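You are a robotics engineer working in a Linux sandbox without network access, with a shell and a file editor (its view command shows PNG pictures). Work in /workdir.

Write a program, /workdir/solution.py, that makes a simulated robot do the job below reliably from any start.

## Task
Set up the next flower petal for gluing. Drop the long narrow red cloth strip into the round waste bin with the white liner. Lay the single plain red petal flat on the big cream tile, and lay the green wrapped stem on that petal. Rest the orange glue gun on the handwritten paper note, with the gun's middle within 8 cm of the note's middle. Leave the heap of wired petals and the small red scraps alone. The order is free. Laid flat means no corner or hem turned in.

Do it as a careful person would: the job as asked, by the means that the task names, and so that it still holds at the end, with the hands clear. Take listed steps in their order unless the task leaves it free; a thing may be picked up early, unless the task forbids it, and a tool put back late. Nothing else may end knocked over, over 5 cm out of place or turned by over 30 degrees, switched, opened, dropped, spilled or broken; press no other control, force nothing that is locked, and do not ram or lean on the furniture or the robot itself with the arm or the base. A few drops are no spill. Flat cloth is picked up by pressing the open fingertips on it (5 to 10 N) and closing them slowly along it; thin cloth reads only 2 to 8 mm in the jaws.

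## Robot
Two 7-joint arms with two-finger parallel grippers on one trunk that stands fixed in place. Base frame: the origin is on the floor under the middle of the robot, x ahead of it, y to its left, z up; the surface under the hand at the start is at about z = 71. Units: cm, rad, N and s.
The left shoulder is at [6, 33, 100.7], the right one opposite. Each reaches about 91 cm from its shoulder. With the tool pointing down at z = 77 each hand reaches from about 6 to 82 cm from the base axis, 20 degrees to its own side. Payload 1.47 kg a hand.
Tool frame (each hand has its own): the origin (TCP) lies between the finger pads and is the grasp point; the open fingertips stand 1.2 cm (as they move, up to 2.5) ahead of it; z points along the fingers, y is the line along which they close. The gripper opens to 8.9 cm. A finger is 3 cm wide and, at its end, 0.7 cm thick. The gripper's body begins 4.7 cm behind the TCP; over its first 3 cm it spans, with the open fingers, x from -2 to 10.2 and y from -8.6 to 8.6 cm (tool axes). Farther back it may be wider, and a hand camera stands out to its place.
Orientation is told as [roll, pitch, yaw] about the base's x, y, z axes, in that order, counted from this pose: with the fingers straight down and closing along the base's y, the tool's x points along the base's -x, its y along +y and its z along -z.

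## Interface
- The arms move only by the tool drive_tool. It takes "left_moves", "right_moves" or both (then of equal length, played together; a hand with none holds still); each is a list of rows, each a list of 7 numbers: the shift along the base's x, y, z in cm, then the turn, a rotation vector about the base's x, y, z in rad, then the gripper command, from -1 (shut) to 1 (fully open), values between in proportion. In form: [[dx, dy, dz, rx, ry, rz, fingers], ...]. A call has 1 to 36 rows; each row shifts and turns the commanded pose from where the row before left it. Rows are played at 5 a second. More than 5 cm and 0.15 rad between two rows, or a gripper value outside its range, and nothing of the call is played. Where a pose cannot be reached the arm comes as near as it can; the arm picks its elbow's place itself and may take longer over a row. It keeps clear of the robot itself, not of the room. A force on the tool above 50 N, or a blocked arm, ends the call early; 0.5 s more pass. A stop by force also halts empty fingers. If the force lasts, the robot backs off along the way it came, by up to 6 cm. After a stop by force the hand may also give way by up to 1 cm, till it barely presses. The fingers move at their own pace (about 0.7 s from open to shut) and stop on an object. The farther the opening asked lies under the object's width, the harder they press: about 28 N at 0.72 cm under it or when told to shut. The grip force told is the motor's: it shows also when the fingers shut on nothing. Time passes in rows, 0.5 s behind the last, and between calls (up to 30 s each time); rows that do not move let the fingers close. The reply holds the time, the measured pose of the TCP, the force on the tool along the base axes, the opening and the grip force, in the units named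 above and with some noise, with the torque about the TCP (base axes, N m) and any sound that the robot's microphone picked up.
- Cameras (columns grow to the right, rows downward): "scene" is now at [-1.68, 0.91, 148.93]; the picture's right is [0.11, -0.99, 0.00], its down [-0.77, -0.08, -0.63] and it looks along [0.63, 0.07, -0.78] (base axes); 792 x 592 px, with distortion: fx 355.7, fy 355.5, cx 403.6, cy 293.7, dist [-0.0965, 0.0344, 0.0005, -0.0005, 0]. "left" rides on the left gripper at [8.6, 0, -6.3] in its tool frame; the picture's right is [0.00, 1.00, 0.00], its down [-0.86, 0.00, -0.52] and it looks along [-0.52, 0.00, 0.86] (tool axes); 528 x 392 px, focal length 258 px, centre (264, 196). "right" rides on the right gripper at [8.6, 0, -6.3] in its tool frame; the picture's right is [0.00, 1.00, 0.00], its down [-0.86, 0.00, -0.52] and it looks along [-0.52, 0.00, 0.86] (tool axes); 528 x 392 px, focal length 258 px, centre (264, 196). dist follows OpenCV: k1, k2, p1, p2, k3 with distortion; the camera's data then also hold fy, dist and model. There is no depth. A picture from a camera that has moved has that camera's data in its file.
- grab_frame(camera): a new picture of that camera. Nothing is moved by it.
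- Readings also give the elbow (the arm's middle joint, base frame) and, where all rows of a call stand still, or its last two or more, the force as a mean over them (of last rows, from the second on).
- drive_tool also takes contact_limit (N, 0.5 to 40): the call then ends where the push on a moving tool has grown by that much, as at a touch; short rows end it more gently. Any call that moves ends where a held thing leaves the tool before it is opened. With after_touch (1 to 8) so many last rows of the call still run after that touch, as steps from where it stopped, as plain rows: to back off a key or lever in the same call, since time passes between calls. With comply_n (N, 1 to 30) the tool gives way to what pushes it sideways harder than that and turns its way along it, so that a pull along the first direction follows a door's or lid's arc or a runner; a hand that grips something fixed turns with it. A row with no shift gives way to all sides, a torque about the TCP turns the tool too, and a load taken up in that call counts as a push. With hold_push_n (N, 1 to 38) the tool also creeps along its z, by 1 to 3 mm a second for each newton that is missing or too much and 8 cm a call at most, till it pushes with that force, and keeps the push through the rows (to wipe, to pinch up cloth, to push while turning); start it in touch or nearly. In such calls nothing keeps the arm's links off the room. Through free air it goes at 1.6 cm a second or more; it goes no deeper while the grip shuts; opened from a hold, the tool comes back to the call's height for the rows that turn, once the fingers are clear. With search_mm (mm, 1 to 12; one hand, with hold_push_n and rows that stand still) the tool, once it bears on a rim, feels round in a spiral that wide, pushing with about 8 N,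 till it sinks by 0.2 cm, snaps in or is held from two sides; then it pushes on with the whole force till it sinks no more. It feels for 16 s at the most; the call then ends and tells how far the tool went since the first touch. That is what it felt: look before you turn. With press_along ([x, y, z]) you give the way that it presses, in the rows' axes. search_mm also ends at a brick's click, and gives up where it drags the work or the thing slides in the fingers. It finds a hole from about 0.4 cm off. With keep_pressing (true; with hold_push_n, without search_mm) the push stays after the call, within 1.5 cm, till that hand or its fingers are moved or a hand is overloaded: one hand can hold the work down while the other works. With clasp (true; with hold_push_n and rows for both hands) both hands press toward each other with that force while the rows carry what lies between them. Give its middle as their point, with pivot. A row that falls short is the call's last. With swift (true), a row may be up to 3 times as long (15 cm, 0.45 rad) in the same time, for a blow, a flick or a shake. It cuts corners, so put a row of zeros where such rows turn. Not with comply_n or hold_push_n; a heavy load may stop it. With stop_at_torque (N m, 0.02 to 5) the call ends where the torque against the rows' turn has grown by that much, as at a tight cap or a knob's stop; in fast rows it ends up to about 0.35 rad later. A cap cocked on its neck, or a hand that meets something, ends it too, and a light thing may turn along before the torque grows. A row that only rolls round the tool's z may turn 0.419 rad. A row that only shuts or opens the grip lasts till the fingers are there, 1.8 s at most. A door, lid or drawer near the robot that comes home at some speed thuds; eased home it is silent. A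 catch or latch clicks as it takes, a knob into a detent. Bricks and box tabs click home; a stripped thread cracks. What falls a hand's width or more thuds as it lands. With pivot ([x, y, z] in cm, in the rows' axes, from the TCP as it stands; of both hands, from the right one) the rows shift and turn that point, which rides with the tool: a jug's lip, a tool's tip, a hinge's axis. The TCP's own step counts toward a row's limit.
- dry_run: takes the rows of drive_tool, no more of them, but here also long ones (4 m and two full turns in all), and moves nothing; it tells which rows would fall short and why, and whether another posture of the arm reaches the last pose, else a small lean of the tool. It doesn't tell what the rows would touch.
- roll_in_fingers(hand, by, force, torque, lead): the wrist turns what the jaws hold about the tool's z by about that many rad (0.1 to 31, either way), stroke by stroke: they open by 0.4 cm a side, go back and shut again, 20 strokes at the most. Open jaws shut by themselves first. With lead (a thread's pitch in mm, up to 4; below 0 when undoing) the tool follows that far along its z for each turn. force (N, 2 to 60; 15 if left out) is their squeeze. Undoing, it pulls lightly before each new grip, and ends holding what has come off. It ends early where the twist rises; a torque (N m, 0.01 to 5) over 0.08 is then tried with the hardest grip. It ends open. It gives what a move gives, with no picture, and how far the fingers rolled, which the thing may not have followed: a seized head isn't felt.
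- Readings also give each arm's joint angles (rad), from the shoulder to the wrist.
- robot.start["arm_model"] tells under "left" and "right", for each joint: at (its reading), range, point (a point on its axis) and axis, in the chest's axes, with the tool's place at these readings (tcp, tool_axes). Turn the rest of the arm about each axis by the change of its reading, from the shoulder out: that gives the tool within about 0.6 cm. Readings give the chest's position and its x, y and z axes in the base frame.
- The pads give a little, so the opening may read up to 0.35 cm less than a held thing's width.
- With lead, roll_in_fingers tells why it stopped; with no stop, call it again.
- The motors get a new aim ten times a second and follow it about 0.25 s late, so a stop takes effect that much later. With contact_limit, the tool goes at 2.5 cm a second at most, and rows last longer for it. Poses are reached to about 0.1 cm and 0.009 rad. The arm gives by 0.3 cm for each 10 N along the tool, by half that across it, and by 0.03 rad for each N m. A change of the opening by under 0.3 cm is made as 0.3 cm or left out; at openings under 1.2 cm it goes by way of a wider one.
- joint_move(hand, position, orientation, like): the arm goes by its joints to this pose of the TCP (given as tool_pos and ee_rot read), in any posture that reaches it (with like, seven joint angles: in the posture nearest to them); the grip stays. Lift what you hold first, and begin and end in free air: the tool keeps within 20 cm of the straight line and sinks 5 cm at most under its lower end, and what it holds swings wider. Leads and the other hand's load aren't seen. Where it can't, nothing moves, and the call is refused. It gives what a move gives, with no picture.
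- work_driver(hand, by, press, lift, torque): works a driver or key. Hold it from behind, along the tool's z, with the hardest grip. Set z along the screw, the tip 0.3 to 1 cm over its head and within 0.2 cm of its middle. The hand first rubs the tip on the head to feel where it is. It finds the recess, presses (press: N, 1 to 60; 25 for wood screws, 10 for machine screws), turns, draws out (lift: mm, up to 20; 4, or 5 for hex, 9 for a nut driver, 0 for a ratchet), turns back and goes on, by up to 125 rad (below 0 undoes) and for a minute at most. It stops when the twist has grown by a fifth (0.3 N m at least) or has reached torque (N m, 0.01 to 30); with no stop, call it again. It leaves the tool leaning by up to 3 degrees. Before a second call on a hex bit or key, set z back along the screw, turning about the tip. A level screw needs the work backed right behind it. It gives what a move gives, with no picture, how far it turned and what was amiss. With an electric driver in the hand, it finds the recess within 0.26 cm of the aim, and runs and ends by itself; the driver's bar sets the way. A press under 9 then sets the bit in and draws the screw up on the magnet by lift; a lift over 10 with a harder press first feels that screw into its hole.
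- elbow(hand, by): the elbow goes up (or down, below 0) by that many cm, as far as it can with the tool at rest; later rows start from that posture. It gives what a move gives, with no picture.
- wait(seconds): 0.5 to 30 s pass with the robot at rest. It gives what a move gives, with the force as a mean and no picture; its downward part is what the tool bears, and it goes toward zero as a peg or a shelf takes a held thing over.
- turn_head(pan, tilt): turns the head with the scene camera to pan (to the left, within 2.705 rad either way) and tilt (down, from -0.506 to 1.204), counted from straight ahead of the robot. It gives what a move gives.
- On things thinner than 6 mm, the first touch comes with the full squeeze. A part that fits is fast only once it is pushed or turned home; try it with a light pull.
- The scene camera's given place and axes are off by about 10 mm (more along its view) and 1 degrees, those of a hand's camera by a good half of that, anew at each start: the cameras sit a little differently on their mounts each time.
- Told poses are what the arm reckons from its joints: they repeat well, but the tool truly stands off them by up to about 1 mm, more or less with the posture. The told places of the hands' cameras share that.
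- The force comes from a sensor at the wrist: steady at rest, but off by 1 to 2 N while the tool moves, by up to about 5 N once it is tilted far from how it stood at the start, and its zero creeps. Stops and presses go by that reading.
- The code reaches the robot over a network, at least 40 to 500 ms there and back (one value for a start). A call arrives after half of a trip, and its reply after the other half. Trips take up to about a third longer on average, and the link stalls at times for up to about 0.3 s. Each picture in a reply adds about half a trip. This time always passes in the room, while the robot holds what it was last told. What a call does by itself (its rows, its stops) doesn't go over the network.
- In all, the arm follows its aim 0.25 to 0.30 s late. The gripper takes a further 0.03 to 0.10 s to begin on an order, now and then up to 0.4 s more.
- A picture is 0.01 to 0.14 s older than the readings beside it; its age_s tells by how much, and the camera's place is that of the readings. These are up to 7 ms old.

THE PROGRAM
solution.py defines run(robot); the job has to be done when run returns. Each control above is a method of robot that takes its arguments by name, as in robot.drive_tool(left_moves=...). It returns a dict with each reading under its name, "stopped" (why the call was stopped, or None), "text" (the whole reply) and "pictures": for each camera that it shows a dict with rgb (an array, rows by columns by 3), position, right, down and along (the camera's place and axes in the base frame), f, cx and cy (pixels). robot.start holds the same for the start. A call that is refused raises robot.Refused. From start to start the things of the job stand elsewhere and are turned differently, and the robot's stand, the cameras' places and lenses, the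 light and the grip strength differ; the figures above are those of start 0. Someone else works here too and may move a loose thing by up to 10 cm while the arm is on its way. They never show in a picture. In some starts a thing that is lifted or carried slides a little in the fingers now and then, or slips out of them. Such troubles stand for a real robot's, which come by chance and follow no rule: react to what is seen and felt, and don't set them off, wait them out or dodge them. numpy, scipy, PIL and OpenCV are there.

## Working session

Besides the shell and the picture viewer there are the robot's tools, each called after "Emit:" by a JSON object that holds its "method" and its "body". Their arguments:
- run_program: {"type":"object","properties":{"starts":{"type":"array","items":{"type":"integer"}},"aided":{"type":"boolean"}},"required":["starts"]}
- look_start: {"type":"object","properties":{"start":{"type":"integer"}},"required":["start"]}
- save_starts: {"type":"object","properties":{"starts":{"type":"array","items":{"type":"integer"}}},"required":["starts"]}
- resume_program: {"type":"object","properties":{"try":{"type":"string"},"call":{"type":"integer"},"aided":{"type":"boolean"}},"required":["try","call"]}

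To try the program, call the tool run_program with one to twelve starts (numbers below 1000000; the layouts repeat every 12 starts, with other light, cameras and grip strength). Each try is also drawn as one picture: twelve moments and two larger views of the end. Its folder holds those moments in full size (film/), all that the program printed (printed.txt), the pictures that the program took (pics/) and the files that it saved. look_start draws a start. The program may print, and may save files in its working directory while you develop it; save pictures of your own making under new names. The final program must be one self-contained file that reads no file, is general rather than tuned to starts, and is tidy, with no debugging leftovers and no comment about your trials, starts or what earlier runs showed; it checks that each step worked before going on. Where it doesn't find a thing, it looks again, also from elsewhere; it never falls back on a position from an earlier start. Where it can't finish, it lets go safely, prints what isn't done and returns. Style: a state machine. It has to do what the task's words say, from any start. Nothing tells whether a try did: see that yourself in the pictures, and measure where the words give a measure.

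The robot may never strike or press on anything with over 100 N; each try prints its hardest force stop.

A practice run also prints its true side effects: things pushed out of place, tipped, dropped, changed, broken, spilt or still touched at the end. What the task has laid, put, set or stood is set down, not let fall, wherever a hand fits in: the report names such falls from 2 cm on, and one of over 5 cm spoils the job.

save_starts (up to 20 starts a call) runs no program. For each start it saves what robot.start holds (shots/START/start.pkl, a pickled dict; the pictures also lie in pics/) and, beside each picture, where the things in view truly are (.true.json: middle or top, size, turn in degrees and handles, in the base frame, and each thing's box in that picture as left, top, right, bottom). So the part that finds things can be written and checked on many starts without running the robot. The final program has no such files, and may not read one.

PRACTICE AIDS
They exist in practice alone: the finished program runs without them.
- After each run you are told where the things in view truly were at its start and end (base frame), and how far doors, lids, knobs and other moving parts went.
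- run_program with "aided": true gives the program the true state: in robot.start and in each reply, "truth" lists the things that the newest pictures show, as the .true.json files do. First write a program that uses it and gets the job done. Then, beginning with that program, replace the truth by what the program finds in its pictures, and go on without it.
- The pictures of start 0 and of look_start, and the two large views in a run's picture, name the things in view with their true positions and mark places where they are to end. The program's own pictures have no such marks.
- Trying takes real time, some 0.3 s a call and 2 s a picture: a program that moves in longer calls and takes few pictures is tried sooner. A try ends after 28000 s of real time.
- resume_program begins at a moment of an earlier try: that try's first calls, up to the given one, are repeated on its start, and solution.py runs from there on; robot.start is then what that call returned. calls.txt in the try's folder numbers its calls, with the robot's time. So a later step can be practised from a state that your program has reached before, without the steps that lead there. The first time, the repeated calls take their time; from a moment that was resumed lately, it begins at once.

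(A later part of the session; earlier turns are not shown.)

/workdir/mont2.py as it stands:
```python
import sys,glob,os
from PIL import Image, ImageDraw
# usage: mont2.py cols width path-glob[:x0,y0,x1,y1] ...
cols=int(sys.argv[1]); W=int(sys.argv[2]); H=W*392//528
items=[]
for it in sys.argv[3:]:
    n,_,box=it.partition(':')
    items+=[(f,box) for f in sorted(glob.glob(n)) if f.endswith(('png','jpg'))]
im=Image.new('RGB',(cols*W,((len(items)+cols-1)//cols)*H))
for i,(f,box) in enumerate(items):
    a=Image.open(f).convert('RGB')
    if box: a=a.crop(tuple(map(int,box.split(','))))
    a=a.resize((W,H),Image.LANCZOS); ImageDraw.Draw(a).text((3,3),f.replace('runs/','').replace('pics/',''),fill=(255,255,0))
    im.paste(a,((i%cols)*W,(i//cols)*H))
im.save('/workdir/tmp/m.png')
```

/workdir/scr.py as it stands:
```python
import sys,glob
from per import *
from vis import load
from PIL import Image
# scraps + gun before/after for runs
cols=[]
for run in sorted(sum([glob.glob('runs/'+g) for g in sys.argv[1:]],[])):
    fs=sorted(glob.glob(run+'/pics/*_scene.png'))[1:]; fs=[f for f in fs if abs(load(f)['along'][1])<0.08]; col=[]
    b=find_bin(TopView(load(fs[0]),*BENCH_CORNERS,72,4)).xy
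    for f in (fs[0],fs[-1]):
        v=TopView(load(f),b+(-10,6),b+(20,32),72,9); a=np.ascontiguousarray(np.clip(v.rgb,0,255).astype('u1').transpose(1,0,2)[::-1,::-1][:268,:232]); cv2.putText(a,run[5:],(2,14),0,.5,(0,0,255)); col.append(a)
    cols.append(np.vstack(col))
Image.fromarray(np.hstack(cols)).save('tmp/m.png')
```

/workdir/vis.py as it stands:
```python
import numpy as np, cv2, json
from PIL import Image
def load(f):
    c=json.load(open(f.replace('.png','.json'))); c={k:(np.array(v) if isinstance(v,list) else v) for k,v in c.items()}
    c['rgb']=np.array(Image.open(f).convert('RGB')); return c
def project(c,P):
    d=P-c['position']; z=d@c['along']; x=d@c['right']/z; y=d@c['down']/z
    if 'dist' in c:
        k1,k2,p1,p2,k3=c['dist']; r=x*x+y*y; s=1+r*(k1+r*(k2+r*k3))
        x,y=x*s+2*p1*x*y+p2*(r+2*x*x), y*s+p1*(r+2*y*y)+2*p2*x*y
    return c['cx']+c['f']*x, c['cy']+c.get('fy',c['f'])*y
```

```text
truly, at the start (base frame, cm): cloth strip middle [69.1, 8.2, 72.9], its own corners [[77.2, 11.2, 72.9], [60.6, 6.8, 72.8], [61.0, 5.4, 72.7], [77.6, 9.7, 72.8]], 100% lying open; waste bin middle [61.2, -34.2, 61.8], turned -90.0 degrees; plain petal middle [30.9, 25.0, 71.2], its own corners [[24.2, 29.7, 71.0], [21.7, 22.0, 71.0], [35.8, 18.3, 71.0], [38.0, 29.8, 71.0]], 100% lying open; work tile top [73.8, 17.0, 72.7], turned -90.0 degrees; wrapped flower stem middle [24.0, -12.1, 72.0], turned 64.0 degrees; hot glue gun middle [41.2, -6.8, 72.3], turned -109.0 degrees; handwritten note middle [31.0, -35.0, 71.0], its own corners [[22.4, -25.5, 71.0], [24.4, -44.5, 71.0], [39.7, -45.6, 71.0], [37.7, -24.5, 71.0]], 100% lying open; glue gun switch middle [43.7, -3.1, 73.7], turned to 12.0 degrees (shut -12.0, open 12.0); glue stick in the gun middle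 [41.6, 7.9, 72.4], slid to 0.0 (shut 0.0, open 9.0); glue gun trigger middle [40.5, -5.2, 72.4], turned to -0.0 degrees (shut 0.0, open 22.0); cloth offcut middle [62.2, -14.2, 72.1], its own corners [[61.1, -15.8, 72.0], [63.4, -14.2, 72.1], [63.3, -12.7, 72.0], [61.0, -14.3, 72.0]], 100% lying open; cloth offcut middle [62.5, -12.1, 72.1], its own corners [[61.0, -12.9, 72.0], [63.8, -12.5, 72.1], [63.9, -11.2, 72.0], [61.1, -11.7, 72.0]], 100% lying open; glue gun cord middle [65.5, -11.1, 73.9]
truly, at the end (base frame, cm): cloth strip middle [61.0, -37.8, 52.6], its own corners [[68.2, -35.9, 53.3], [54.3, -34.7, 53.4], [54.3, -34.5, 51.9], [68.1, -35.8, 51.8]], 48% lying open; waste bin middle [61.2, -34.2, 61.8], turned -90.0 degrees; plain petal middle [67.7, 22.9, 73.0], its own corners [[62.1, 28.8, 72.7], [58.2, 21.8, 72.7], [71.3, 15.4, 73.4], [75.7, 26.2, 73.0]], 100% lying open; work tile top [73.8, 17.0, 72.7], turned -90.0 degrees; wrapped flower stem middle [67.6, 21.9, 73.8], turned 169.0 degrees; hot glue gun middle [35.9, -33.0, 72.3], turned -59.0 degrees; handwritten note middle [31.1, -35.0, 71.0], its own corners [[22.4, -25.6, 71.0], [24.6, -44.6, 71.0], [39.9, -45.5, 71.0], [37.6, -24.5, 71.0]], 100% lying open; glue gun switch middle [34.7, -28.7, 73.7], turned to 12.0 degrees (shut -12.0, open 12.0); glue gun trigger middle [34.1, -32.5, 72.4], turned to -0.0 degrees (shut 0.0, open 22.0); stem wire middle [58.9, 40.9, 72.1], turned -7.0 degrees; stem wire middle [59.0, 40.6, 72.1], turned -7.0 degrees; stem wire middle [59.2, 41.2, 72.1], turned -7.0 degrees; stem wire middle [60.0, 39.1, 72.1], turned -5.0 degrees; stem wire middle [60.0, 40.3, 72.1], turned -7.0 degrees; stem wire middle [60.0, 40.0, 72.1], turned -6.0 degrees; stem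 wire middle [60.3, 38.8, 72.1], turned -5.0 degrees
truly, parts that move: glue gun switch turns from -12 (shut) to 12 (open) degrees: 12 at the start, 12 to 12 on the way, 12 at the end; glue stick in the gun slides from 0 (shut) to 90 (open) mm: 0 at the start, 0 to 0.2 on the way, 0.2 at the end; glue gun trigger turns from 0 (shut) to 22 (open) degrees: -0 at the start, -0 to -0 on the way, -0 at the end
Setback in check_gun: the gun is not near the note's middle
Done: drop the strip into the bin
Done: lay the petal flat on the tile
Done: lay the stem on the petal
Done: rest the glue gun on the note

start 625828: the program ran to its end; ended at 287 s after 121 calls; force stops 0; side effects: none; picture: runs/056_start625828/film.png
truly, at the start (base frame, cm): cloth strip middle [74.1, 8.2, 72.9], its own corners [[82.2, 11.2, 72.9], [65.6, 6.8, 72.8], [66.0, 5.4, 72.7], [82.6, 9.7, 72.8]], 100% lying open; waste bin middle [66.2, -34.2, 61.8], turned -90.0 degrees; plain petal middle [35.9, 25.0, 71.2], its own corners [[29.2, 29.7, 71.0], [26.7, 22.0, 71.0], [40.8, 18.3, 71.0], [43.0, 29.8, 71.0]], 100% lying open; work tile top [78.8, 17.0, 72.7], turned -90.0 degrees; wrapped flower stem middle [29.0, 5.9, 72.0], turned -129.0 degrees; hot glue gun middle [34.2, -20.3, 72.3], turned 130.0 degrees; handwritten note middle [36.0, -35.0, 71.0], its own corners [[27.4, -25.5, 71.0], [29.5, -44.6, 71.0], [44.8, -45.6, 71.0], [42.7, -24.5, 71.0]], 100% lying open; glue gun switch middle [36.1, -24.4, 73.7], turned to 12.0 degrees (shut -12.0, open 12.0); glue gun trigger middle [36.0, -20.5, 72.4], turned to -0.0 degrees (shut 0.0, open 22.0); stem wire middle [65.3, 38.2, 72.1], turned -4.0 degrees; stem wire middle [66.1, 37.9, 72.1], turned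 -4.0 degrees; stem wire middle [65.3, 38.8, 72.1], turned -5.0 degrees; stem wire middle [65.0, 39.1, 72.1], turned -5.0 degrees; stem wire middle [66.1, 38.5, 72.1], turned -4.0 degrees; stem wire middle [64.0, 40.6, 72.1], turned -7.0 degrees; stem wire middle [65.6, 39.4, 72.1], turned -6.0 degrees
truly, at the end (base frame, cm): cloth strip middle [66.7, -33.8, 52.6], its own corners [[72.0, -38.1, 51.8], [59.3, -34.5, 51.8], [59.2, -34.5, 53.3], [72.1, -38.1, 53.3]], 44% lying open; waste bin middle [66.2, -34.2, 61.8], turned -90.0 degrees; plain petal middle [72.7, 24.1, 72.9], its own corners [[64.6, 22.7, 72.7], [68.3, 15.5, 72.7], [80.9, 22.9, 73.3], [74.3, 32.5, 73.1]], 100% lying open; work tile top [78.8, 17.0, 72.7], turned -90.0 degrees; wrapped flower stem middle [71.9, 25.9, 73.8], turned 44.0 degrees; hot glue gun middle [34.5, -30.9, 72.3], turned 140.0 degrees; handwritten note middle [36.0, -35.0, 71.0], its own corners [[27.5, -25.5, 71.0], [29.5, -44.6, 71.0], [44.8, -45.6, 71.0], [42.7, -24.5, 71.0]], 100% lying open; glue gun switch middle [37.1, -34.5, 73.7], turned to 12.0 degrees (shut -12.0, open 12.0); glue stick in the gun middle [48.1, -36.5, 72.4], slid to 0.0 (shut 0.0, open 9.0); glue gun trigger middle [36.3, -30.8, 72.4], turned to -0.0 degrees (shut 0.0, open 22.0); stem wire middle [63.9, 40.9, 72.1], turned -7.0 degrees; stem wire middle [64.0, 40.6, 72.1], turned -7.0 degrees; stem wire middle [64.2, 41.2, 72.1], turned -7.0 degrees; stem wire middle [65.0, 39.1, 72.1], turned -5.0 degrees; stem wire middle [65.0, 40.3, 72.1], turned -7.0 degrees; stem wire middle [65.0, 40.0, 72.1], turned -6.0 degrees
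truly, parts that move: glue gun switch turns from -12 (shut) to 12 (open) degrees: 12 at the start, 12 to 12 on the way, 12 at the end; glue gun trigger turns from 0 (shut) to 22 (open) degrees: -0 at the start, -0 to -0 on the way, -0 at the end; glue stick in the gun slides from 0 (shut) to 90 (open) mm: 0 at the start, 0 to 0 on the way, 0 at the end
Done: drop the strip into the bin
Done: lay the petal flat on the tile
Done: lay the stem on the petal
Done: rest the glue gun on the note

start 608033: the program ran to its end; ended at 287 s after 120 calls; force stops 0; side effects: none; picture: runs/056_start608033/film.png
truly, at the start (base frame, cm): cloth strip middle [74.1, 8.2, 72.9], its own corners [[82.2, 11.2, 72.9], [65.6, 6.8, 72.8], [66.0, 5.4, 72.7], [82.6, 9.7, 72.8]], 100% lying open; waste bin middle [66.2, -34.2, 61.8], turned -90.0 degrees; plain petal middle [35.9, 25.0, 71.2], its own corners [[29.2, 29.7, 71.0], [26.7, 22.0, 71.0], [40.8, 18.3, 71.0], [43.0, 29.8, 71.0]], 100% lying open; work tile top [78.8, 17.0, 72.7], turned -90.0 degrees; wrapped flower stem middle [46.8, 27.2, 72.0], turned -86.0 degrees; hot glue gun middle [28.7, -18.8, 72.3], turned -77.0 degrees; handwritten note middle [36.0, -35.0, 71.0], its own corners [[27.4, -25.5, 71.0], [29.4, -44.5, 71.0], [44.7, -45.6, 71.0], [42.7, -24.5, 71.0]], 100% lying open; glue gun switch middle [28.9, -14.4, 73.7], turned to 12.0 degrees (shut -12.0, open 12.0); glue gun trigger middle [27.2, -17.8, 72.3], turned to -0.0 degrees (shut 0.0, open 22.0); glue gun cord middle [61.3, -3.1, 72.8]; cloth offcut middle [67.2, -14.2, 72.1], its own corners [[66.1, -15.8, 72.0], [68.4, -14.2, 72.1], [68.3, -12.7, 72.0], [66.0, -14.3, 72.0]], 100% lying open; glue stick in the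 gun middle [21.2, -6.2, 72.3], slid to 0.0 (shut 0.0, open 9.0); cloth offcut middle [67.5, -12.1, 72.1], its own corners [[66.0, -12.9, 72.0], [68.8, -12.5, 72.1], [68.9, -11.2, 72.0], [66.1, -11.7, 72.0]], 100% lying open; cloth offcut middle [67.9, -20.9, 72.1], its own corners [[66.1, -21.7, 72.0], [69.6, -21.2, 72.0], [69.7, -20.1, 72.0], [66.2, -20.5, 72.0]], 100% lying open; cloth offcut middle [69.3, -15.1, 72.1], its own corners [[68.1, -15.4, 72.1], [70.6, -16.5, 72.2], [70.5, -14.9, 72.2], [68.0, -13.7, 72.0]], 100% lying open; cloth offcut middle [69.3, -17.4, 72.1], its own corners [[68.6, -18.3, 72.0], [70.9, -17.5, 72.1], [70.0, -16.5, 72.1], [67.8, -17.4, 72.0]], 100% lying open
truly, at the end (base frame, cm): cloth strip middle [65.8, -36.5, 52.6], its own corners [[73.2, -35.6, 53.4], [59.3, -32.6, 53.3], [59.3, -32.6, 51.8], [73.1, -35.5, 51.9]], 47% lying open; waste bin middle [66.2, -34.2, 61.8], turned -90.0 degrees; plain petal middle [72.2, 23.5, 73.0], its own corners [[64.1, 22.8, 72.7], [67.1, 15.3, 72.8], [80.3, 21.6, 73.7], [74.6, 31.7, 73.1]], 100% lying open; work tile top [78.8, 17.0, 72.7], turned -90.0 degrees; wrapped flower stem middle [72.7, 22.9, 73.8], turned 39.0 degrees; hot glue gun middle [37.8, -31.1, 72.3], turned -52.0 degrees; handwritten note middle [36.0, -35.0, 71.0], its own corners [[27.5, -25.5, 71.0], [29.4, -44.5, 71.0], [44.7, -45.6, 71.0], [42.7, -24.5, 71.0]], 100% lying open; glue gun switch middle [36.0, -27.0, 73.7], turned to 12.0 degrees (shut -12.0, open 12.0); glue gun trigger middle [36.0, -30.8, 72.4], turned to -0.0 degrees (shut 0.0, open 22.0); glue stick in the gun middle [25.7, -22.8, 72.4], slid to 0.0 (shut 0.0, open 9.0); stem wire middle [63.9, 40.9, 72.1], turned -7.0 degrees; stem wire middle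 [64.0, 40.6, 72.1], turned -7.0 degrees; stem wire middle [64.2, 41.2, 72.1], turned -7.0 degrees; stem wire middle [65.0, 39.1, 72.1], turned -5.0 degrees; stem wire middle [65.0, 40.3, 72.1], turned -7.0 degrees; stem wire middle [65.0, 40.0, 72.1], turned -6.0 degrees
truly, parts that move: glue gun switch turns from -12 (shut) to 12 (open) degrees: 12 at the start, 12 to 12 on the way, 12 at the end; glue gun trigger turns from 0 (shut) to 22 (open) degrees: -0 at the start, -0 to -0 on the way, -0 at the end; glue stick in the gun slides from 0 (shut) to 90 (open) mm: 0 at the start, 0 to 0 on the way, 0 at the end
Done: drop the strip into the bin
Done: lay the petal flat on the tile
Done: lay the stem on the petal
Done: rest the glue gun on the note

start 516870: the program ran to its end; ended at 288 s after 120 calls; force stops 0; side effects: none; picture: runs/056_start516870/film.png
truly, at the start (base frame, cm): cloth strip middle [79.1, 13.2, 72.9], its own corners [[87.2, 16.2, 72.9], [70.6, 11.8, 72.8], [71.0, 10.4, 72.7], [87.6, 14.7, 72.8]], 100% lying open; waste bin middle [71.2, -29.2, 61.8], turned -90.0 degrees; plain petal middle [40.9, 30.0, 71.2], its own corners [[34.2, 34.7, 71.0], [31.7, 27.0, 71.0], [45.8, 23.3, 71.0], [48.0, 34.8, 71.0]], 100% lying open; work tile top [83.8, 22.0, 72.7], turned -90.0 degrees; wrapped flower stem middle [38.3, 8.8, 72.0], turned -155.0 degrees; hot glue gun middle [45.0, -11.1, 72.3], turned -19.0 degrees; handwritten note middle [41.0, -30.0, 71.0], its own corners [[32.4, -20.5, 71.0], [34.4, -39.5, 71.0], [49.7, -40.6, 71.0], [47.7, -19.5, 71.0]], 100% lying open; glue gun switch middle [41.3, -8.6, 73.7], turned to 12.0 degrees (shut -12.0, open 12.0); glue gun trigger middle [43.4, -11.9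, 72.3], turned to -0.0 degrees (shut 0.0, open 22.0); glue stick in the gun middle [30.3, -10.8, 72.3], slid to 0.0 (shut 0.0, open 9.0); cloth offcut middle [72.2, -9.2, 72.1], its own corners [[71.1, -10.8, 72.0], [73.4, -9.2, 72.1], [73.3, -7.7, 72.0], [71.0, -9.3, 72.0]], 100% lying open; cloth offcut middle [72.5, -7.1, 72.1], its own corners [[71.0, -7.9, 72.0], [73.8, -7.5, 72.1], [73.9, -6.2, 72.0], [71.1, -6.7, 72.0]], 100% lying open; cloth offcut middle [72.9, -15.9, 72.1], its own corners [[71.1, -16.7, 72.0], [74.6, -16.2, 72.0], [74.7, -15.1, 72.0], [71.2, -15.5, 72.0]], 100% lying open; cloth offcut middle [74.3, -12.4, 72.1], its own corners [[73.6, -13.3, 72.0], [75.9, -12.5, 72.1], [75.0, -11.5, 72.1], [72.8, -12.4, 72.0]], 100% lying open; cloth offcut middle [74.3, -10.1, 72.1], its own corners [[73.1, -10.4, 72.1], [75.6, -11.5, 72.2], [75.5, -9.9, 72.2], [73.0, -8.7, 72.0]], 100% lying open; stem wire middle [70.3, 43.2, 72.1], turned -4.0 degrees
truly, at the end (base frame, cm): cloth strip middle [71.9, -31.3, 53.5], its own corners [[64.8, -27.7, 52.6], [77.8, -32.2, 57.8], [77.4, -33.6, 58.2], [64.2, -29.0, 52.5]], 98% lying open; waste bin middle [71.2, -29.2, 61.8], turned -90.0 degrees; plain petal middle [76.1, 30.4, 72.9], its own corners [[72.0, 23.4, 72.7], [79.8, 21.5, 72.7], [82.4, 35.9, 73.2], [70.8, 37.1, 72.8]], 100% lying open; work tile top [83.8, 22.0, 72.7], turned -90.0 degrees; wrapped flower stem middle [74.0, 30.0, 73.8], turned 96.0 degrees; hot glue gun middle [44.9, -26.1, 72.3], turned -7.0 degrees; handwritten note middle [41.0, -30.0, 71.0], its own corners [[32.5, -20.4, 71.0], [34.4, -39.5, 71.0], [49.7, -40.6, 71.0], [47.7, -19.5, 71.0]], 100% lying open; glue gun switch middle [40.8, -24.4, 73.7], turned to 12.0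 degrees (shut -12.0, open 12.0); glue gun trigger middle [43.5, -27.1, 72.4], turned to -0.0 degrees (shut 0.0, open 22.0); glue stick in the gun middle [30.5, -28.8, 72.4], slid to 0.0 (shut 0.0, open 9.0); stem wire middle [68.9, 45.9, 72.1], turned -7.0 degrees; stem wire middle [69.0, 45.6, 72.1], turned -7.0 degrees; stem wire middle [69.2, 46.2, 72.1], turned -7.0 degrees; stem wire middle [70.0, 44.1, 72.1], turned -5.0 degrees; stem wire middle [70.3, 43.2, 72.1], turned -4.0 degrees; stem wire middle [70.3, 43.8, 72.1], turned -5.0 degrees
truly, parts that move: glue gun switch turns from -12 (shut) to 12 (open) degrees: 12 at the start, 12 to 12 on the way, 12 at the end; glue gun trigger turns from 0 (shut) to 22 (open) degrees: -0 at the start, -0 to -0 on the way, -0 at the end; glue stick in the gun slides from 0 (shut) to 90 (open) mm: 0 at the start, 0 to 0 on the way, 0 at the end
Done: drop the strip into the bin
Done: lay the petal flat on the tile
Done: lay the stem on the petal
Done: rest the glue gun on the note

start 444715: the program ran to its end; ended at 400 s after 151 calls; force stops 0; side effects: none; picture: runs/056_start444715/film.png
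truly, at the start (base frame, cm): cloth strip middle [74.1, 8.2, 72.9], its own corners [[82.2, 11.2, 72.9], [65.6, 6.8, 72.8], [66.0, 5.4, 72.7], [82.6, 9.7, 72.8]], 100% lying open; waste bin middle [66.2, -34.2, 61.8], turned -90.0 degrees; plain petal middle [35.9, 25.0, 71.2], its own corners [[29.2, 29.7, 71.0], [26.7, 22.0, 71.0], [40.8, 18.3, 71.0], [43.0, 29.8, 71.0]], 100% lying open; work tile top [78.8, 17.0, 72.7], turned -90.0 degrees; wrapped flower stem middle [35.0, 9.0, 72.0], turned 0.0 degrees; hot glue gun middle [33.5, -5.7, 72.3], turned -63.0 degrees; handwritten note middle [36.0, -35.0, 71.0], its own corners [[27.4, -25.5, 71.0], [29.4, -44.5, 71.0], [44.7, -45.6, 71.0], [42.7, -24.5, 71.0]], 100% lying open; glue gun switch middle [32.6, -1.3, 73.7], turned to 12.0 degrees (shut -12.0, open 12.0); glue gun trigger middle [31.8, -5.1, 72.3], turned to -0.0 degrees (shut 0.0, open 22.0); stem wire middle [65.3, 38.2, 72.1], turned -4.0 degrees; stem wire middle [65.0, 39.1, 72.1], turned -5.0 degrees; stem wire middle [65.3, 38.8, 72.1], turned -5.0 degrees; stem wire middle [64.0, 40.6, 72.1], turned -7.0 degrees; stem wire middle [66.1, 37.9, 72.1], turned -4.0 degrees; stem wire middle [63.9, 40.9, 72.1], turned -7.0 degrees; stem wire middle [66.1, 38.5, 72.1], turned -4.0 degrees
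truly, at the end (base frame, cm): cloth strip middle [66.6, -32.3, 52.6], its own corners [[73.2, -35.4, 51.8], [59.4, -34.3, 51.8], [59.2, -34.2, 53.3], [73.1, -35.4, 53.3]], 45% lying open; waste bin middle [66.2, -34.2, 61.8], turned -90.0 degrees; plain petal middle [72.1, 23.8, 73.0], its own corners [[65.4, 19.3, 72.7], [71.7, 14.2, 72.7], [80.1, 26.1, 73.7], [70.2, 32.2, 73.0]], 100% lying open; work tile top [78.8, 17.0, 72.7], turned -90.0 degrees; wrapped flower stem middle [70.6, 25.0, 73.8], turned 68.0 degrees; hot glue gun middle [41.4, -33.9, 72.3], turned 11.0 degrees; handwritten note middle [36.1, -35.0, 71.0], its own corners [[27.5, -25.5, 71.0], [29.5, -44.5, 71.0], [44.8, -45.5, 71.0], [42.7, -24.5, 71.0]], 100% lying open; glue gun switch middle [36.9, -33.6, 73.7], turned to 12.0 degrees (shut -12.0, open 12.0); glue gun trigger middle [40.3, -35.4, 72.4], turned to -0.0 degrees (shut 0.0, open 22.0); glue stick in the gun middle [28.5, -40.9, 72.4], slid to 0.0 (shut 0.0, open 9.0); stem wire middle [63.9, 40.9, 72.1], turned -7.0 degrees; stem wire middle [64.0, 40.6, 72.1], turned -7.0 degrees; stem wire middle [64.2, 41.2, 72.1], turned -7.0 degrees; stem wire middle [65.0, 39.1, 72.1], turned -5.0 degrees; stem wire middle [65.0, 40.3, 72.1], turned -7.0 degrees; stem wire middle [65.0, 40.0, 72.1], turned -6.0 degrees
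truly, parts that move: glue gun switch turns from -12 (shut) to 12 (open) degrees: 12 at the start, 12 to 12 on the way, 12 at the end; glue gun trigger turns from 0 (shut) to 22 (open) degrees: -0 at the start, -0 to -0 on the way, -0 at the end; glue stick in the gun slides from 0 (shut) to 90 (open) mm: 0 at the start, 0 to 0 on the way, 0 at the end
Setback in check_gun: the gun is not near the note's middle
Done: drop the strip into the bin
Done: lay the petal flat on the tile
Done: lay the stem on the petal
Done: rest the glue gun on the note

start 302840: the program ran to its end; ended at 289 s after 122 calls; force stops 0; side effects: none; picture: runs/056_start302840/film.png
truly, at the start (base frame, cm): cloth strip middle [74.1, 8.2, 72.9], its own corners [[82.2, 11.2, 72.9], [65.6, 6.8, 72.8], [66.0, 5.4, 72.7], [82.6, 9.7, 72.8]], 100% lying open; waste bin middle [66.2, -34.2, 61.8], turned -90.0 degrees; plain petal middle [35.9, 25.0, 71.2], its own corners [[29.2, 29.7, 71.0], [26.7, 22.0, 71.0], [40.8, 18.3, 71.0], [43.0, 29.8, 71.0]], 100% lying open; work tile top [78.8, 17.0, 72.7], turned -90.0 degrees; wrapped flower stem middle [30.0, 1.0, 72.0], turned 30.0 degrees; hot glue gun middle [38.4, -19.0, 72.3], turned 19.0 degrees; handwritten note middle [36.0, -35.0, 71.0], its own corners [[27.4, -25.5, 71.0], [29.4, -44.5, 71.0], [44.7, -45.6, 71.0], [42.7, -24.5, 71.0]], 100% lying open; glue gun switch middle [34.0, -19.3, 73.7], turned to 12.0 degrees (shut -12.0, open 12.0); glue gun trigger middle [37.6, -20.6, 72.4], turned to -0.0 degrees (shut 0.0, open 22.0); glue gun cord middle [60.0, -3.7, 73.7]; glue stick in the gun middle [26.6, -27.8, 72.4], slid to 0.0 (shut 0.0, open 9.0); cloth offcut middle [67.2, -14.2, 72.1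], its own corners [[66.1, -15.8, 72.0], [68.4, -14.2, 72.1], [68.3, -12.7, 72.0], [66.0, -14.3, 72.0]], 100% lying open; cloth offcut middle [67.5, -12.1, 72.1], its own corners [[66.0, -12.9, 72.0], [68.8, -12.5, 72.1], [68.9, -11.2, 72.0], [66.1, -11.7, 72.0]], 100% lying open; cloth offcut middle [67.9, -20.9, 72.1], its own corners [[66.1, -21.7, 72.0], [69.6, -21.2, 72.0], [69.7, -20.1, 72.0], [66.2, -20.5, 72.0]], 100% lying open; cloth offcut middle [69.3, -15.1, 72.1], its own corners [[68.1, -15.4, 72.1], [70.6, -16.5, 72.2], [70.5, -14.9, 72.2], [68.0, -13.7, 72.0]], 100% lying open; cloth offcut middle [69.3, -17.4, 72.1], its own corners [[68.6, -18.3, 72.0], [70.9, -17.5, 72.1], [70.0, -16.5, 72.1], [67.8, -17.4, 72.0]], 100% lying open
truly, at the end (base frame, cm): cloth strip middle [64.0, -36.7, 53.6], its own corners [[71.4, -39.1, 53.5], [58.7, -33.1, 57.7], [59.1, -32.0, 56.8], [71.6, -38.0, 52.6]], 88% lying open; waste bin middle [66.2, -34.2, 61.8], turned -90.0 degrees; plain petal middle [71.6, 25.3, 72.9], its own corners [[64.0, 22.4, 72.7], [68.9, 16.1, 72.7], [80.0, 25.7, 73.1], [71.7, 33.9, 73.3]], 100% lying open; work tile top [78.8, 17.0, 72.7], turned -90.0 degrees; wrapped flower stem middle [72.4, 23.7, 73.8], turned 60.0 degrees; hot glue gun middle [38.1, -31.4, 72.3], turned 26.0 degrees; handwritten note middle [36.0, -35.0, 71.0], its own corners [[27.5, -25.4, 71.0], [29.4, -44.5, 71.0], [44.7, -45.6, 71.0], [42.7, -24.5, 71.0]], 100% lying open; glue gun switch middle [33.8, -32.3, 73.7], turned to 12.0 degrees (shut -12.0, open 12.0); glue gun trigger middle [37.5, -33.1, 72.4], turned to -0.0 degrees (shut 0.0, open 22.0); glue stick in the gun middle [27.5, -41.5, 72.4], slid to 0.0 (shut 0.0, open 9.0); stem wire middle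 [63.9, 40.9, 72.1], turned -7.0 degrees; stem wire middle [64.0, 40.6, 72.1], turned -7.0 degrees; stem wire middle [64.2, 41.2, 72.1], turned -7.0 degrees; stem wire middle [65.0, 39.1, 72.1], turned -5.0 degrees; stem wire middle [65.0, 40.3, 72.1], turned -7.0 degrees; stem wire middle [65.0, 40.0, 72.1], turned -6.0 degrees
truly, parts that move: glue gun switch turns from -12 (shut) to 12 (open) degrees: 12 at the start, 12 to 12 on the way, 12 at the end; glue gun trigger turns from 0 (shut) to 22 (open) degrees: -0 at the start, -0 to -0 on the way, -0 at the end; glue stick in the gun slides from 0 (shut) to 90 (open) mm: 0 at the start, 0 to 0 on the way, 0 at the end
Done: drop the strip into the bin
Done: lay the petal flat on the tile
Done: lay the stem on the petal
Done: rest the glue gun on the note

start 822885: the program ran to its end; ended at 314 s after 124 calls; force stops 0; side effects: none; picture: runs/056_start822885/film.png
truly, at the start (base frame, cm): cloth strip middle [69.1, 18.2, 72.9], its own corners [[77.2, 21.2, 72.9], [60.6, 16.8, 72.8], [61.0, 15.4, 72.7], [77.6, 19.7, 72.8]], 100% lying open; waste bin middle [61.2, -24.2, 61.8], turned -90.0 degrees; plain petal middle [30.9, 35.0, 71.2], its own corners [[24.2, 39.7, 71.0], [21.7, 32.0, 71.0], [35.8, 28.3, 71.0], [38.0, 39.8, 71.0]], 100% lying open; work tile top [73.8, 27.0, 72.7], turned -90.0 degrees; wrapped flower stem middle [23.4, 13.8, 72.0], turned 76.0 degrees; hot glue gun middle [44.7, 8.1, 72.4], turned 13.0 degrees; handwritten note middle [31.0, -25.0, 71.0], its own corners [[22.5, -15.5, 71.0], [24.4, -34.5, 71.0], [39.7, -35.6, 71.0], [37.7, -14.5, 71.0]], 100% lying open; glue stick in the gun middle [32.1, 0.6, 72.2], slid to -0.0 (shut 0.0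, open 9.0); glue gun switch middle [40.2, 8.3, 73.7], turned to 12.0 degrees (shut -12.0, open 12.0); glue gun trigger middle [43.7, 6.6, 72.4], turned to -0.0 degrees (shut 0.0, open 22.0); glue gun cord middle [55.7, 1.5, 72.7]; cloth offcut middle [62.2, -4.2, 72.1], its own corners [[61.1, -5.8, 72.0], [63.4, -4.2, 72.1], [63.3, -2.7, 72.0], [61.0, -4.3, 72.0]], 100% lying open; cloth offcut middle [62.9, -10.9, 72.1], its own corners [[61.1, -11.7, 72.0], [64.6, -11.2, 72.0], [64.7, -10.1, 72.0], [61.2, -10.5, 72.0]], 100% lying open; cloth offcut middle [62.5, -2.1, 72.1], its own corners [[61.0, -2.9, 72.0], [63.8, -2.5, 72.1], [63.9, -1.2, 72.0], [61.1, -1.7, 72.0]], 100% lying open; cloth offcut middle [64.3, -7.4, 72.1], its own corners [[63.6, -8.3, 72.0], [65.9, -7.5, 72.1], [65.0, -6.5, 72.1], [62.8, -7.4, 72.0]], 100% lying open; cloth offcut middle [64.3, -5.1, 72.1], its own corners [[63.1, -5.4, 72.1], [65.6, -6.5, 72.2], [65.5, -4.9, 72.2], [63.0, -3.7, 72.0]], 100% lying open
truly, at the end (base frame, cm): cloth strip middle [60.7, -26.0, 52.6], its own corners [[67.4, -27.4, 53.3], [56.1, -20.1, 53.5], [55.4, -20.2, 52.2], [67.4, -27.4, 51.8]], 46% lying open; waste bin middle [61.2, -24.2, 61.8], turned -90.0 degrees; plain petal middle [68.2, 33.6, 72.9], its own corners [[61.2, 37.6, 72.7], [59.4, 29.7, 72.7], [73.9, 27.5, 73.3], [74.8, 39.1, 73.0]], 100% lying open; work tile top [73.8, 27.0, 72.7], turned -90.0 degrees; wrapped flower stem middle [68.1, 32.7, 73.8], turned -175.0 degrees; hot glue gun middle [32.3, -20.4, 72.3], turned 104.0 degrees; handwritten note middle [31.0, -25.0, 71.0], its own corners [[22.4, -15.5, 71.0], [24.5, -34.6, 71.0], [39.8, -35.5, 71.0], [37.7, -14.5, 71.0]], 100% lying open; glue stick in the gun middle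 [40.0, -32.9, 72.4], slid to 0.0 (shut 0.0, open 9.0); glue gun switch middle [32.2, -24.9, 73.7], turned to 12.0 degrees (shut -12.0, open 12.0); glue gun trigger middle [33.8, -21.4, 72.4], turned to -0.0 degrees (shut 0.0, open 22.0); stem wire middle [60.3, 48.2, 72.1], turned -4.0 degrees; stem wire middle [60.0, 49.1, 72.1], turned -5.0 degrees; stem wire middle [60.3, 48.8, 72.1], turned -5.0 degrees; stem wire middle [59.0, 50.6, 72.1], turned -7.0 degrees; stem wire middle [58.9, 50.9, 72.1], turned -7.0 degrees; stem wire middle [61.1, 47.9, 72.1], turned -4.0 degrees
truly, parts that move: glue stick in the gun slides from 0 (shut) to 90 (open) mm: -0 at the start, -0 to -0 on the way, 0 at the end; glue gun switch turns from -12 (shut) to 12 (open) degrees: 12 at the start, 12 to 12 on the way, 12 at the end; glue gun trigger turns from 0 (shut) to 22 (open) degrees: -0 at the start, -0 to -0 on the way, -0 at the end
Done: drop the strip into the bin
Done: lay the petal flat on the tile
Done: lay the stem on the petal
Done: rest the glue gun on the note

start 788446: the program ran to its end; ended at 310 s after 120 calls; force stops 0; side effects: none; picture: runs/056_start788446/film.png
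truly, at the start (base frame, cm): cloth strip middle [69.1, 13.2, 72.9], its own corners [[77.2, 16.2, 72.9], [60.6, 11.8, 72.8], [61.0, 10.4, 72.7], [77.6, 14.7, 72.8]], 100% lying open; waste bin middle [61.2, -29.2, 61.8], turned -90.0 degrees; plain petal middle [30.9, 30.0, 71.2], its own corners [[24.2, 34.7, 71.0], [21.7, 27.0, 71.0], [35.8, 23.3, 71.0], [38.0, 34.8, 71.0]], 100% lying open; work tile top [73.8, 22.0, 72.7], turned -90.0 degrees; wrapped flower stem middle [36.7, 11.4, 72.0], turned -121.0 degrees; hot glue gun middle [31.1, -7.2, 72.3], turned 87.0 degrees; handwritten note middle [31.0, -30.0, 71.0], its own corners [[22.4, -20.5, 71.0], [24.4, -39.5, 71.0], [39.7, -40.6, 71.0], [37.7, -19.5, 71.0]], 100% lying open; glue gun switch middle [29.7, -11.4, 73.7], turned to 12.0 degrees (shut -12.0, open 12.0); glue gun trigger middle [32.2, -8.6, 72.3], turned to -0.0 degrees (shut 0.0, open 22.0); glue stick in the gun middle [34.8, -21.4, 72.3], slid to 0.0 (shut 0.0, open 9.0); glue gun cord middle [52.7, -4.1, 74.0]; cloth offcut middle [62.2, -9.2, 72.1], its own corners [[61.1, -10.8, 72.0], [63.4, -9.2, 72.1], [63.3, -7.7, 72.0], [61.0, -9.3, 72.0]], 100% lying open; cloth offcut middle [62.9, -15.9, 72.1], its own corners [[61.1, -16.7, 72.0], [64.6, -16.2, 72.0], [64.7, -15.1, 72.0], [61.2, -15.5, 72.0]], 100% lying open
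truly, at the end (base frame, cm): cloth strip middle [59.6, -30.9, 53.5], its own corners [[67.4, -32.5, 52.5], [53.8, -30.9, 58.3], [53.7, -29.4, 58.2], [67.5, -31.0, 52.4]], 91% lying open; waste bin middle [61.2, -29.2, 61.8], turned -90.0 degrees; plain petal middle [68.0, 27.6, 72.9], its own corners [[61.7, 32.7, 72.7], [58.7, 25.3, 72.7], [72.5, 20.6, 73.4], [75.5, 31.9, 73.1]], 100% lying open; work tile top [73.8, 22.0, 72.7], turned -90.0 degrees; wrapped flower stem middle [67.6, 26.7, 73.8], turned -4.0 degrees; hot glue gun middle [33.5, -24.7, 72.3], turned 99.0 degrees; handwritten note middle [30.9, -29.8, 71.0], its own corners [[22.5, -20.2, 71.0], [24.3, -39.3, 71.0], [39.5, -40.5, 71.0], [37.7, -19.4, 71.0]], 100% lying open; glue stick in the gun middle [40.0, -37.8, 72.4], slid to 0.0 (shut 0.0, open 9.0); glue gun switch middle [33.0, -29.1, 73.7], turned to 12.0 degrees (shut -12.0, open 12.0); glue gun trigger middle [34.9, -25.8, 72.4], turned to -0.0 degrees (shut 0.0, open 22.0); stem wire middle [59.0, 45.6, 72.1], turned -7.0 degrees; stem wire middle [58.9, 45.9, 72.1], turned -7.0 degrees; stem wire middle [60.0, 44.1, 72.1], turned -5.0 degrees; stem wire middle [60.3, 43.2, 72.1], turned -4.0 degrees; stem wire middle [59.2, 46.2, 72.1], turned -7.0 degrees; stem wire middle [60.3, 43.8, 72.1], turned -5.0 degrees
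truly, parts that move: glue gun switch turns from -12 (shut) to 12 (open) degrees: 12 at the start, 12 to 12 on the way, 12 at the end; glue gun trigger turns from 0 (shut) to 22 (open) degrees: -0 at the start, -0 to -0 on the way, -0 at the end; glue stick in the gun slides from 0 (shut) to 90 (open) mm: 0 at the start, 0 to 0 on the way, 0 at the end
Done: drop the strip into the bin
Done: lay the petal flat on the tile
Done: lay the stem on the petal
Done: rest the glue gun on the note

start 49655: the program ran to its end; ended at 278 s after 124 calls; force stops 0; side effects: none; picture: runs/056_start49655/film.png
truly, at the start (base frame, cm): cloth strip middle [74.1, 18.2, 72.9], its own corners [[82.2, 21.2, 72.9], [65.6, 16.8, 72.8], [66.0, 15.4, 72.7], [82.6, 19.7, 72.8]], 100% lying open; waste bin middle [66.2, -24.2, 61.8], turned -90.0 degrees; plain petal middle [35.9, 35.0, 71.2], its own corners [[29.2, 39.7, 71.0], [26.7, 32.0, 71.0], [40.8, 28.3, 71.0], [43.0, 39.8, 71.0]], 100% lying open; work tile top [78.8, 27.0, 72.7], turned -90.0 degrees; wrapped flower stem middle [35.4, 21.7, 72.0], turned 18.0 degrees; hot glue gun middle [30.5, 9.6, 72.3], turned 92.0 degrees; handwritten note middle [36.0, -25.0, 71.0], its own corners [[27.4, -15.4, 71.0], [29.4, -34.5, 71.0], [44.7, -35.5, 71.0], [42.7, -14.5, 71.0]], 100% lying open; glue stick in the gun middle [35.5, -4.2, 72.3], slid to 0.0 (shut 0.0, open 9.0); glue gun cord middle [58.8, -3.4, 72.7]; stem wire middle [64.0, 50.6, 72.1], turned -7.0 degrees; stem wire middle [63.9, 50.9, 72.1], turned -7.0 degrees; stem wire middle [65.0, 49.1, 72.1], turned -5.0 degrees; stem wire middle [65.3, 48.2, 72.1], turned -4.0 degrees; glue gun switch middle [29.5, 5.3, 73.7], turned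 to 12.0 degrees (shut -12.0, open 12.0); stem wire middle [65.3, 48.8, 72.1], turned -5.0 degrees; stem wire middle [64.2, 51.2, 72.1], turned -7.0 degrees
truly, at the end (base frame, cm): cloth strip middle [65.5, -24.2, 54.4], its own corners [[72.3, -27.5, 51.9], [60.4, -20.4, 59.1], [60.1, -21.7, 59.7], [71.6, -28.8, 51.9]], 94% lying open; waste bin middle [66.2, -24.2, 61.8], turned -90.0 degrees; plain petal middle [74.2, 33.0, 72.9], its own corners [[67.9, 27.8, 72.7], [74.7, 23.4, 72.7], [82.0, 36.1, 72.8], [71.5, 41.1, 73.0]], 100% lying open; work tile top [78.8, 27.0, 72.7], turned -90.0 degrees; wrapped flower stem middle [75.3, 32.3, 73.8], turned 73.0 degrees; hot glue gun middle [36.2, -20.5, 72.3], turned 114.0 degrees; handwritten note middle [35.8, -24.2, 71.0], its own corners [[27.2, -14.8, 71.0], [29.4, -33.8, 71.0], [44.7, -34.6, 71.0], [42.4, -13.6, 71.0]], 100% lying open; glue stick in the gun middle [45.9, -31.5, 72.4], slid to 0.0 (shut 0.0, open 9.0); glue gun switch middle [36.9, -24.9, 73.7], turned to 12.0 degrees (shut -12.0, open 12.0); glue gun trigger middle [37.8, -21.2, 72.4], turned to -0.0 degrees (shut 0.0, open 22.0); stem wire middle [64.0, 50.6, 72.1], turned -7.0 degrees; stem wire middle [65.3, 48.2, 72.1], turned -4.0 degrees; stem wire middle [63.9, 50.9, 72.1], turned -7.0 degrees; stem wire middle [65.0, 49.1, 72.1], turned -5.0 degrees; stem wire middle [65.3, 48.8, 72.1], turned -5.0 degrees; stem wire middle [64.2, 51.2, 72.1], turned -7.0 degrees
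truly, parts that move: glue stick in the gun slides from 0 (shut) to 90 (open) mm: 0 at the start, 0 to 0 on the way, 0 at the end; glue gun switch turns from -12 (shut) to 12 (open) degrees: 12 at the start, 12 to 12 on the way, 12 at the end; glue gun trigger turns from 0 (shut) to 22 (open) degrees: -0 at the start, -0 to -0 on the way, -0 at the end
Done: drop the strip into the bin
Done: lay the petal flat on the tile
Done: lay the stem on the petal
Done: rest the glue gun on the note
```

```bash
cd /workdir; python3 scr.py '056_*'; python3 - <<'E'
from PIL import Image
im=Image.open('/workdir/tmp/m.png'); w,h=im.size; o=Image.new('RGB',(w//2,2*h)); o.paste(im.crop((0,0,w//2,h)),(0,0)); o.paste(im.crop((w//2,0,w,h)),(0,h)); o.resize((w//2*9//10,2*h*9//10)).save('/workdir/tmp/scrA.png')
E
A=$(ls runs/056_start981807/pics/*_right.png | tail -7 | head -1); B=$(ls runs/056_start444715/pics/*_right.png | tail -8 | head -1); ls runs/056_start981807/pics | grep png | tail -12 | tr '\n' ' '; ls runs/056_start444715/pics | grep png | tail -14 | tr '\n' ' '
```

```text
126_right.png 129_right.png 132_right.png 148_right.png 151_scene.png 153_right.png 155_right.png 157_right.png 161_right.png 164_right.png 179_right.png 182_scene.png 124_right.png 126_right.png 129_right.png 132_right.png 136_right.png 151_right.png 154_scene.png 156_right.png 158_right.png 160_right.png 164_right.png 168_right.png 183_right.png 186_scene.png 
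```

View /workdir/tmp/scrA.png

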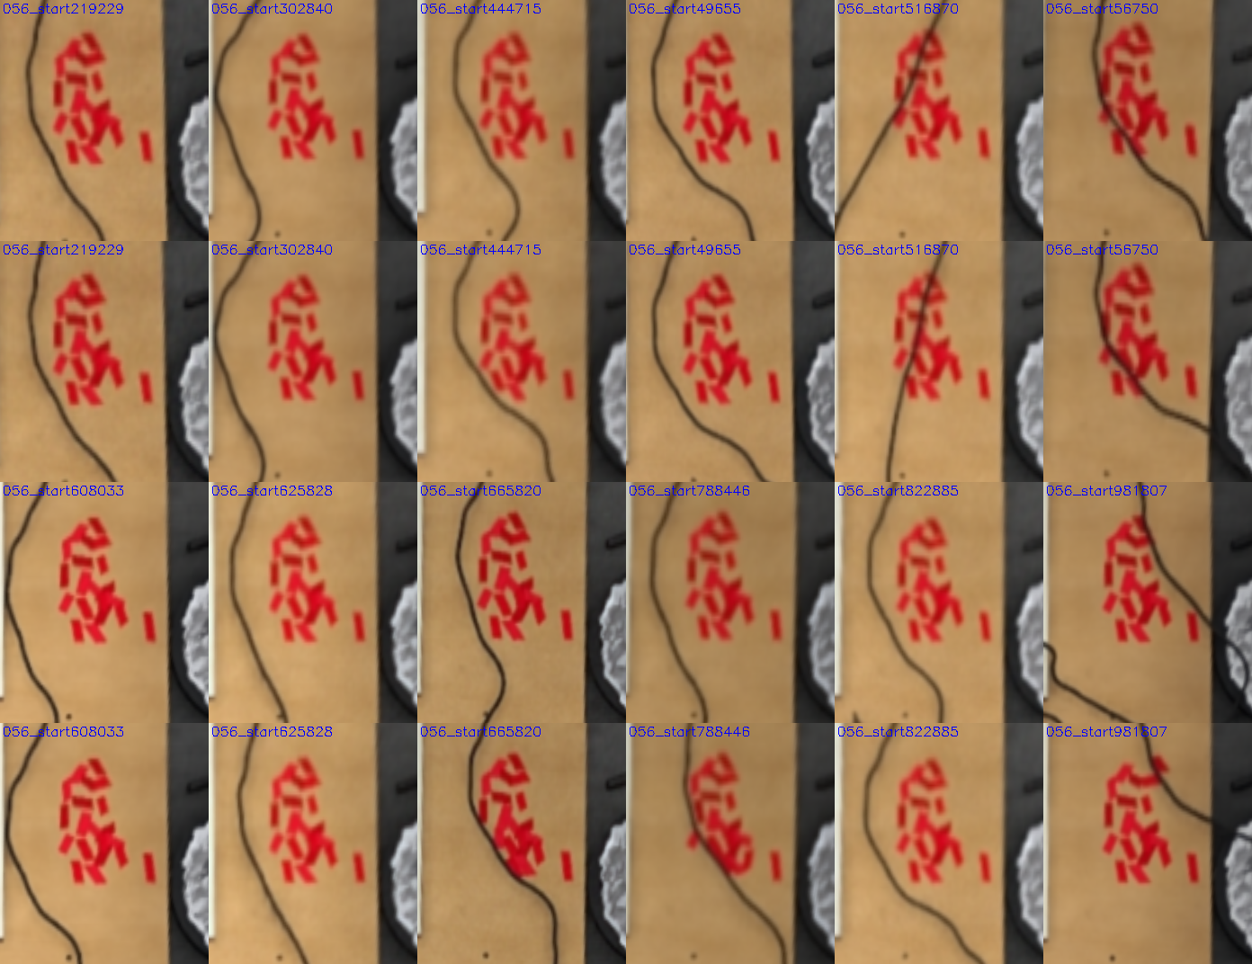

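```bash
cd /workdir && cp tmp/measure_scraps.py solution.py; P=runs/056_start981807/pics; Q=runs/056_start444715/pics; python3 mont2.py 4 330 $P/148_right.png $P/179_right.png $Q/151_right.png $Q/183_right.png
```

```text
(no output)
```

View /workdir/tmp/m.png

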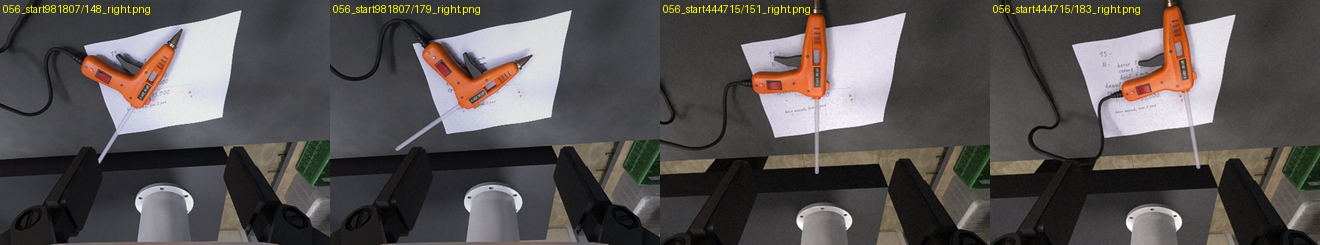

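Emit:
{"method": "resume_program", "body": {"try": "056_start665820", "call": 120, "aided": true}}

```text
start 665820: the program ran to its end; ended at 286 s after 32 calls; force stops 0; side effects: none; picture: runs/057_start665820/film.png
truly, at the start (base frame, cm): cloth strip middle [69.1, 18.3, 72.9], its own corners [[77.2, 21.2, 72.9], [60.6, 16.8, 72.8], [61.0, 15.4, 72.7], [77.6, 19.7, 72.8]], 100% lying open; waste bin middle [61.2, -24.2, 61.8], turned -90.0 degrees; plain petal middle [30.9, 35.0, 71.2], its own corners [[24.2, 39.7, 71.0], [21.7, 32.0, 71.0], [35.8, 28.3, 71.0], [38.0, 39.8, 71.0]], 100% lying open; work tile top [73.8, 27.0, 72.7], turned -90.0 degrees; wrapped flower stem middle [35.2, 15.1, 72.0], turned 149.0 degrees; hot glue gun middle [36.1, -5.3, 72.3], turned -66.0 degrees; handwritten note middle [31.0, -25.0, 71.0], its own corners [[22.5, -15.5, 71.0], [24.4, -34.5, 71.0], [39.7, -35.6, 71.0], [37.7, -14.5, 71.0]], 100% lying open; glue gun switch middle [35.5, -0.9, 73.7], turned to 12.0 degrees (shut -12.0, open 12.0); glue gun trigger middle [34.5, -4.6, 72.3], turned to -0.0 degrees (shut 0.0, open 22.0); cloth offcut middle [62.2, -4.2, 72.1], its own corners [[61.1, -5.8, 72.0], [63.4, -4.2, 72.1], [63.3, -2.7, 72.0], [61.0, -4.3, 72.0]], 100% lying open; cloth offcut middle [62.5, -2.1, 72.1], its own corners [[61.0, -2.9, 72.0], [63.8, -2.5, 72.1], [63.9, -1.2, 72.0], [61.1, -1.7, 72.0]], 100% lying open; cloth offcut middle [62.9, -10.9, 72.1], its own corners [[61.1, -11.6, 72.0], [64.6, -11.2, 72.0], [64.7, -10.1, 72.0], [61.2, -10.5, 72.0]], 100% lying open; cloth offcut middle [64.3, -5.1, 72.1], its own corners [[63.1, -5.3, 72.1], [65.6, -6.5, 72.2], [65.5, -4.9, 72.2], [63.0, -3.7, 72.0]],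 100% lying open; cloth offcut middle [64.3, -7.4, 72.1], its own corners [[63.7, -8.3, 72.0], [65.9, -7.5, 72.1], [65.0, -6.5, 72.1], [62.8, -7.3, 72.0]], 100% lying open; glue gun cord middle [62.0, 5.4, 72.8]; cloth offcut middle [65.2, -3.0, 72.1], its own corners [[64.0, -4.3, 72.0], [66.7, -3.0, 72.0], [66.4, -1.7, 72.0], [63.7, -3.0, 72.0]], 100% lying open
truly, at the end (base frame, cm): cloth strip middle [61.6, -23.4, 52.7], its own corners [[66.8, -28.5, 51.8], [54.3, -22.7, 51.8], [54.2, -23.0, 53.3], [66.9, -28.5, 53.3]], 46% lying open; waste bin middle [61.2, -24.2, 61.8], turned -90.0 degrees; plain petal middle [68.1, 33.3, 72.9], its own corners [[61.7, 38.3, 72.7], [58.8, 30.8, 72.7], [72.8, 26.3, 72.9], [75.5, 37.7, 73.0]], 100% lying open; work tile top [73.8, 27.0, 72.7], turned -90.0 degrees; wrapped flower stem middle [68.4, 32.3, 73.8], turned 177.0 degrees; hot glue gun middle [36.0, -22.8, 72.3], turned -58.0 degrees; handwritten note middle [31.0, -25.0, 71.0], its own corners [[22.4, -15.5, 71.0], [24.5, -34.5, 71.0], [39.8, -35.5, 71.0], [37.7, -14.5, 71.0]], 100% lying open; cloth offcut middle [74.6, -2.3, 72.0], its own corners [[73.3, -2.2, 72.0], [75.5, -3.7, 72.0], [75.8, -2.3, 72.0], [73.7, -0.9, 72.0]], 100% lying open; cloth offcut middle [73.5, -3.3, 72.1], its own corners [[73.6, -4.1, 72.2], [74.6, -2.6, 72.1], [73.4, -2.5, 72.1], [72.4, -3.9, 72.1]], 100% lying open; cloth offcut middle [75.4, -4.5, 72.0], its own corners [[74.4, -5.8, 72.0], [76.5, -4.6, 72.0], [76.4, -3.3, 72.0], [74.3, -4.4, 72.0]], 100% lying open; cloth offcut middle [73.3, -4.6, 72.1], its own corners [[72.3, -3.7, 72.0], [73.2, -6.4, 72.0], [74.3, -5.6, 72.1], [73.4, -2.9, 72.0]], 100% lying open; cloth offcut middle [72.6, -0.8, 72.1], its own corners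 [[71.6, -1.4, 72.1], [74.2, -1.2, 72.1], [73.5, -0.2, 72.0], [70.9, -0.4, 72.0]], 100% lying open; cloth offcut middle [71.0, -2.7, 72.1], its own corners [[71.4, -3.9, 72.1], [71.9, -1.3, 72.0], [70.5, -1.6, 72.0], [70.1, -4.1, 72.0]], 100% lying open; cloth offcut middle [70.6, -5.2, 72.1], its own corners [[69.8, -5.9, 72.0], [71.9, -5.4, 72.0], [71.5, -4.4, 72.0], [69.3, -4.9, 72.0]], 100% lying open; cloth offcut middle [69.4, -0.5, 72.0], its own corners [[67.9, -1.0, 72.0], [70.9, -1.0, 72.0], [70.8, 0.1, 72.0], [67.8, 0.1, 72.0]], 100% lying open; cloth offcut middle [68.7, -3.1, 72.0], its own corners [[67.0, -3.4, 72.0], [69.9, -4.2, 72.0], [70.3, -2.9, 72.0], [67.4, -2.1, 72.0]], 100% lying open
truly, parts that move: glue gun switch turns from -12 (shut) to 12 (open) degrees: 12 at the start, 12 to 12 on the way, 12 at the end; glue gun trigger turns from 0 (shut) to 22 (open) degrees: -0 at the start, -0 to -0 on the way, -0 at the end; glue stick in the gun slides from 0 (shut) to 90 (open) mm: 0 at the start, 0 to 0 on the way, 0 at the end
20 scraps
```

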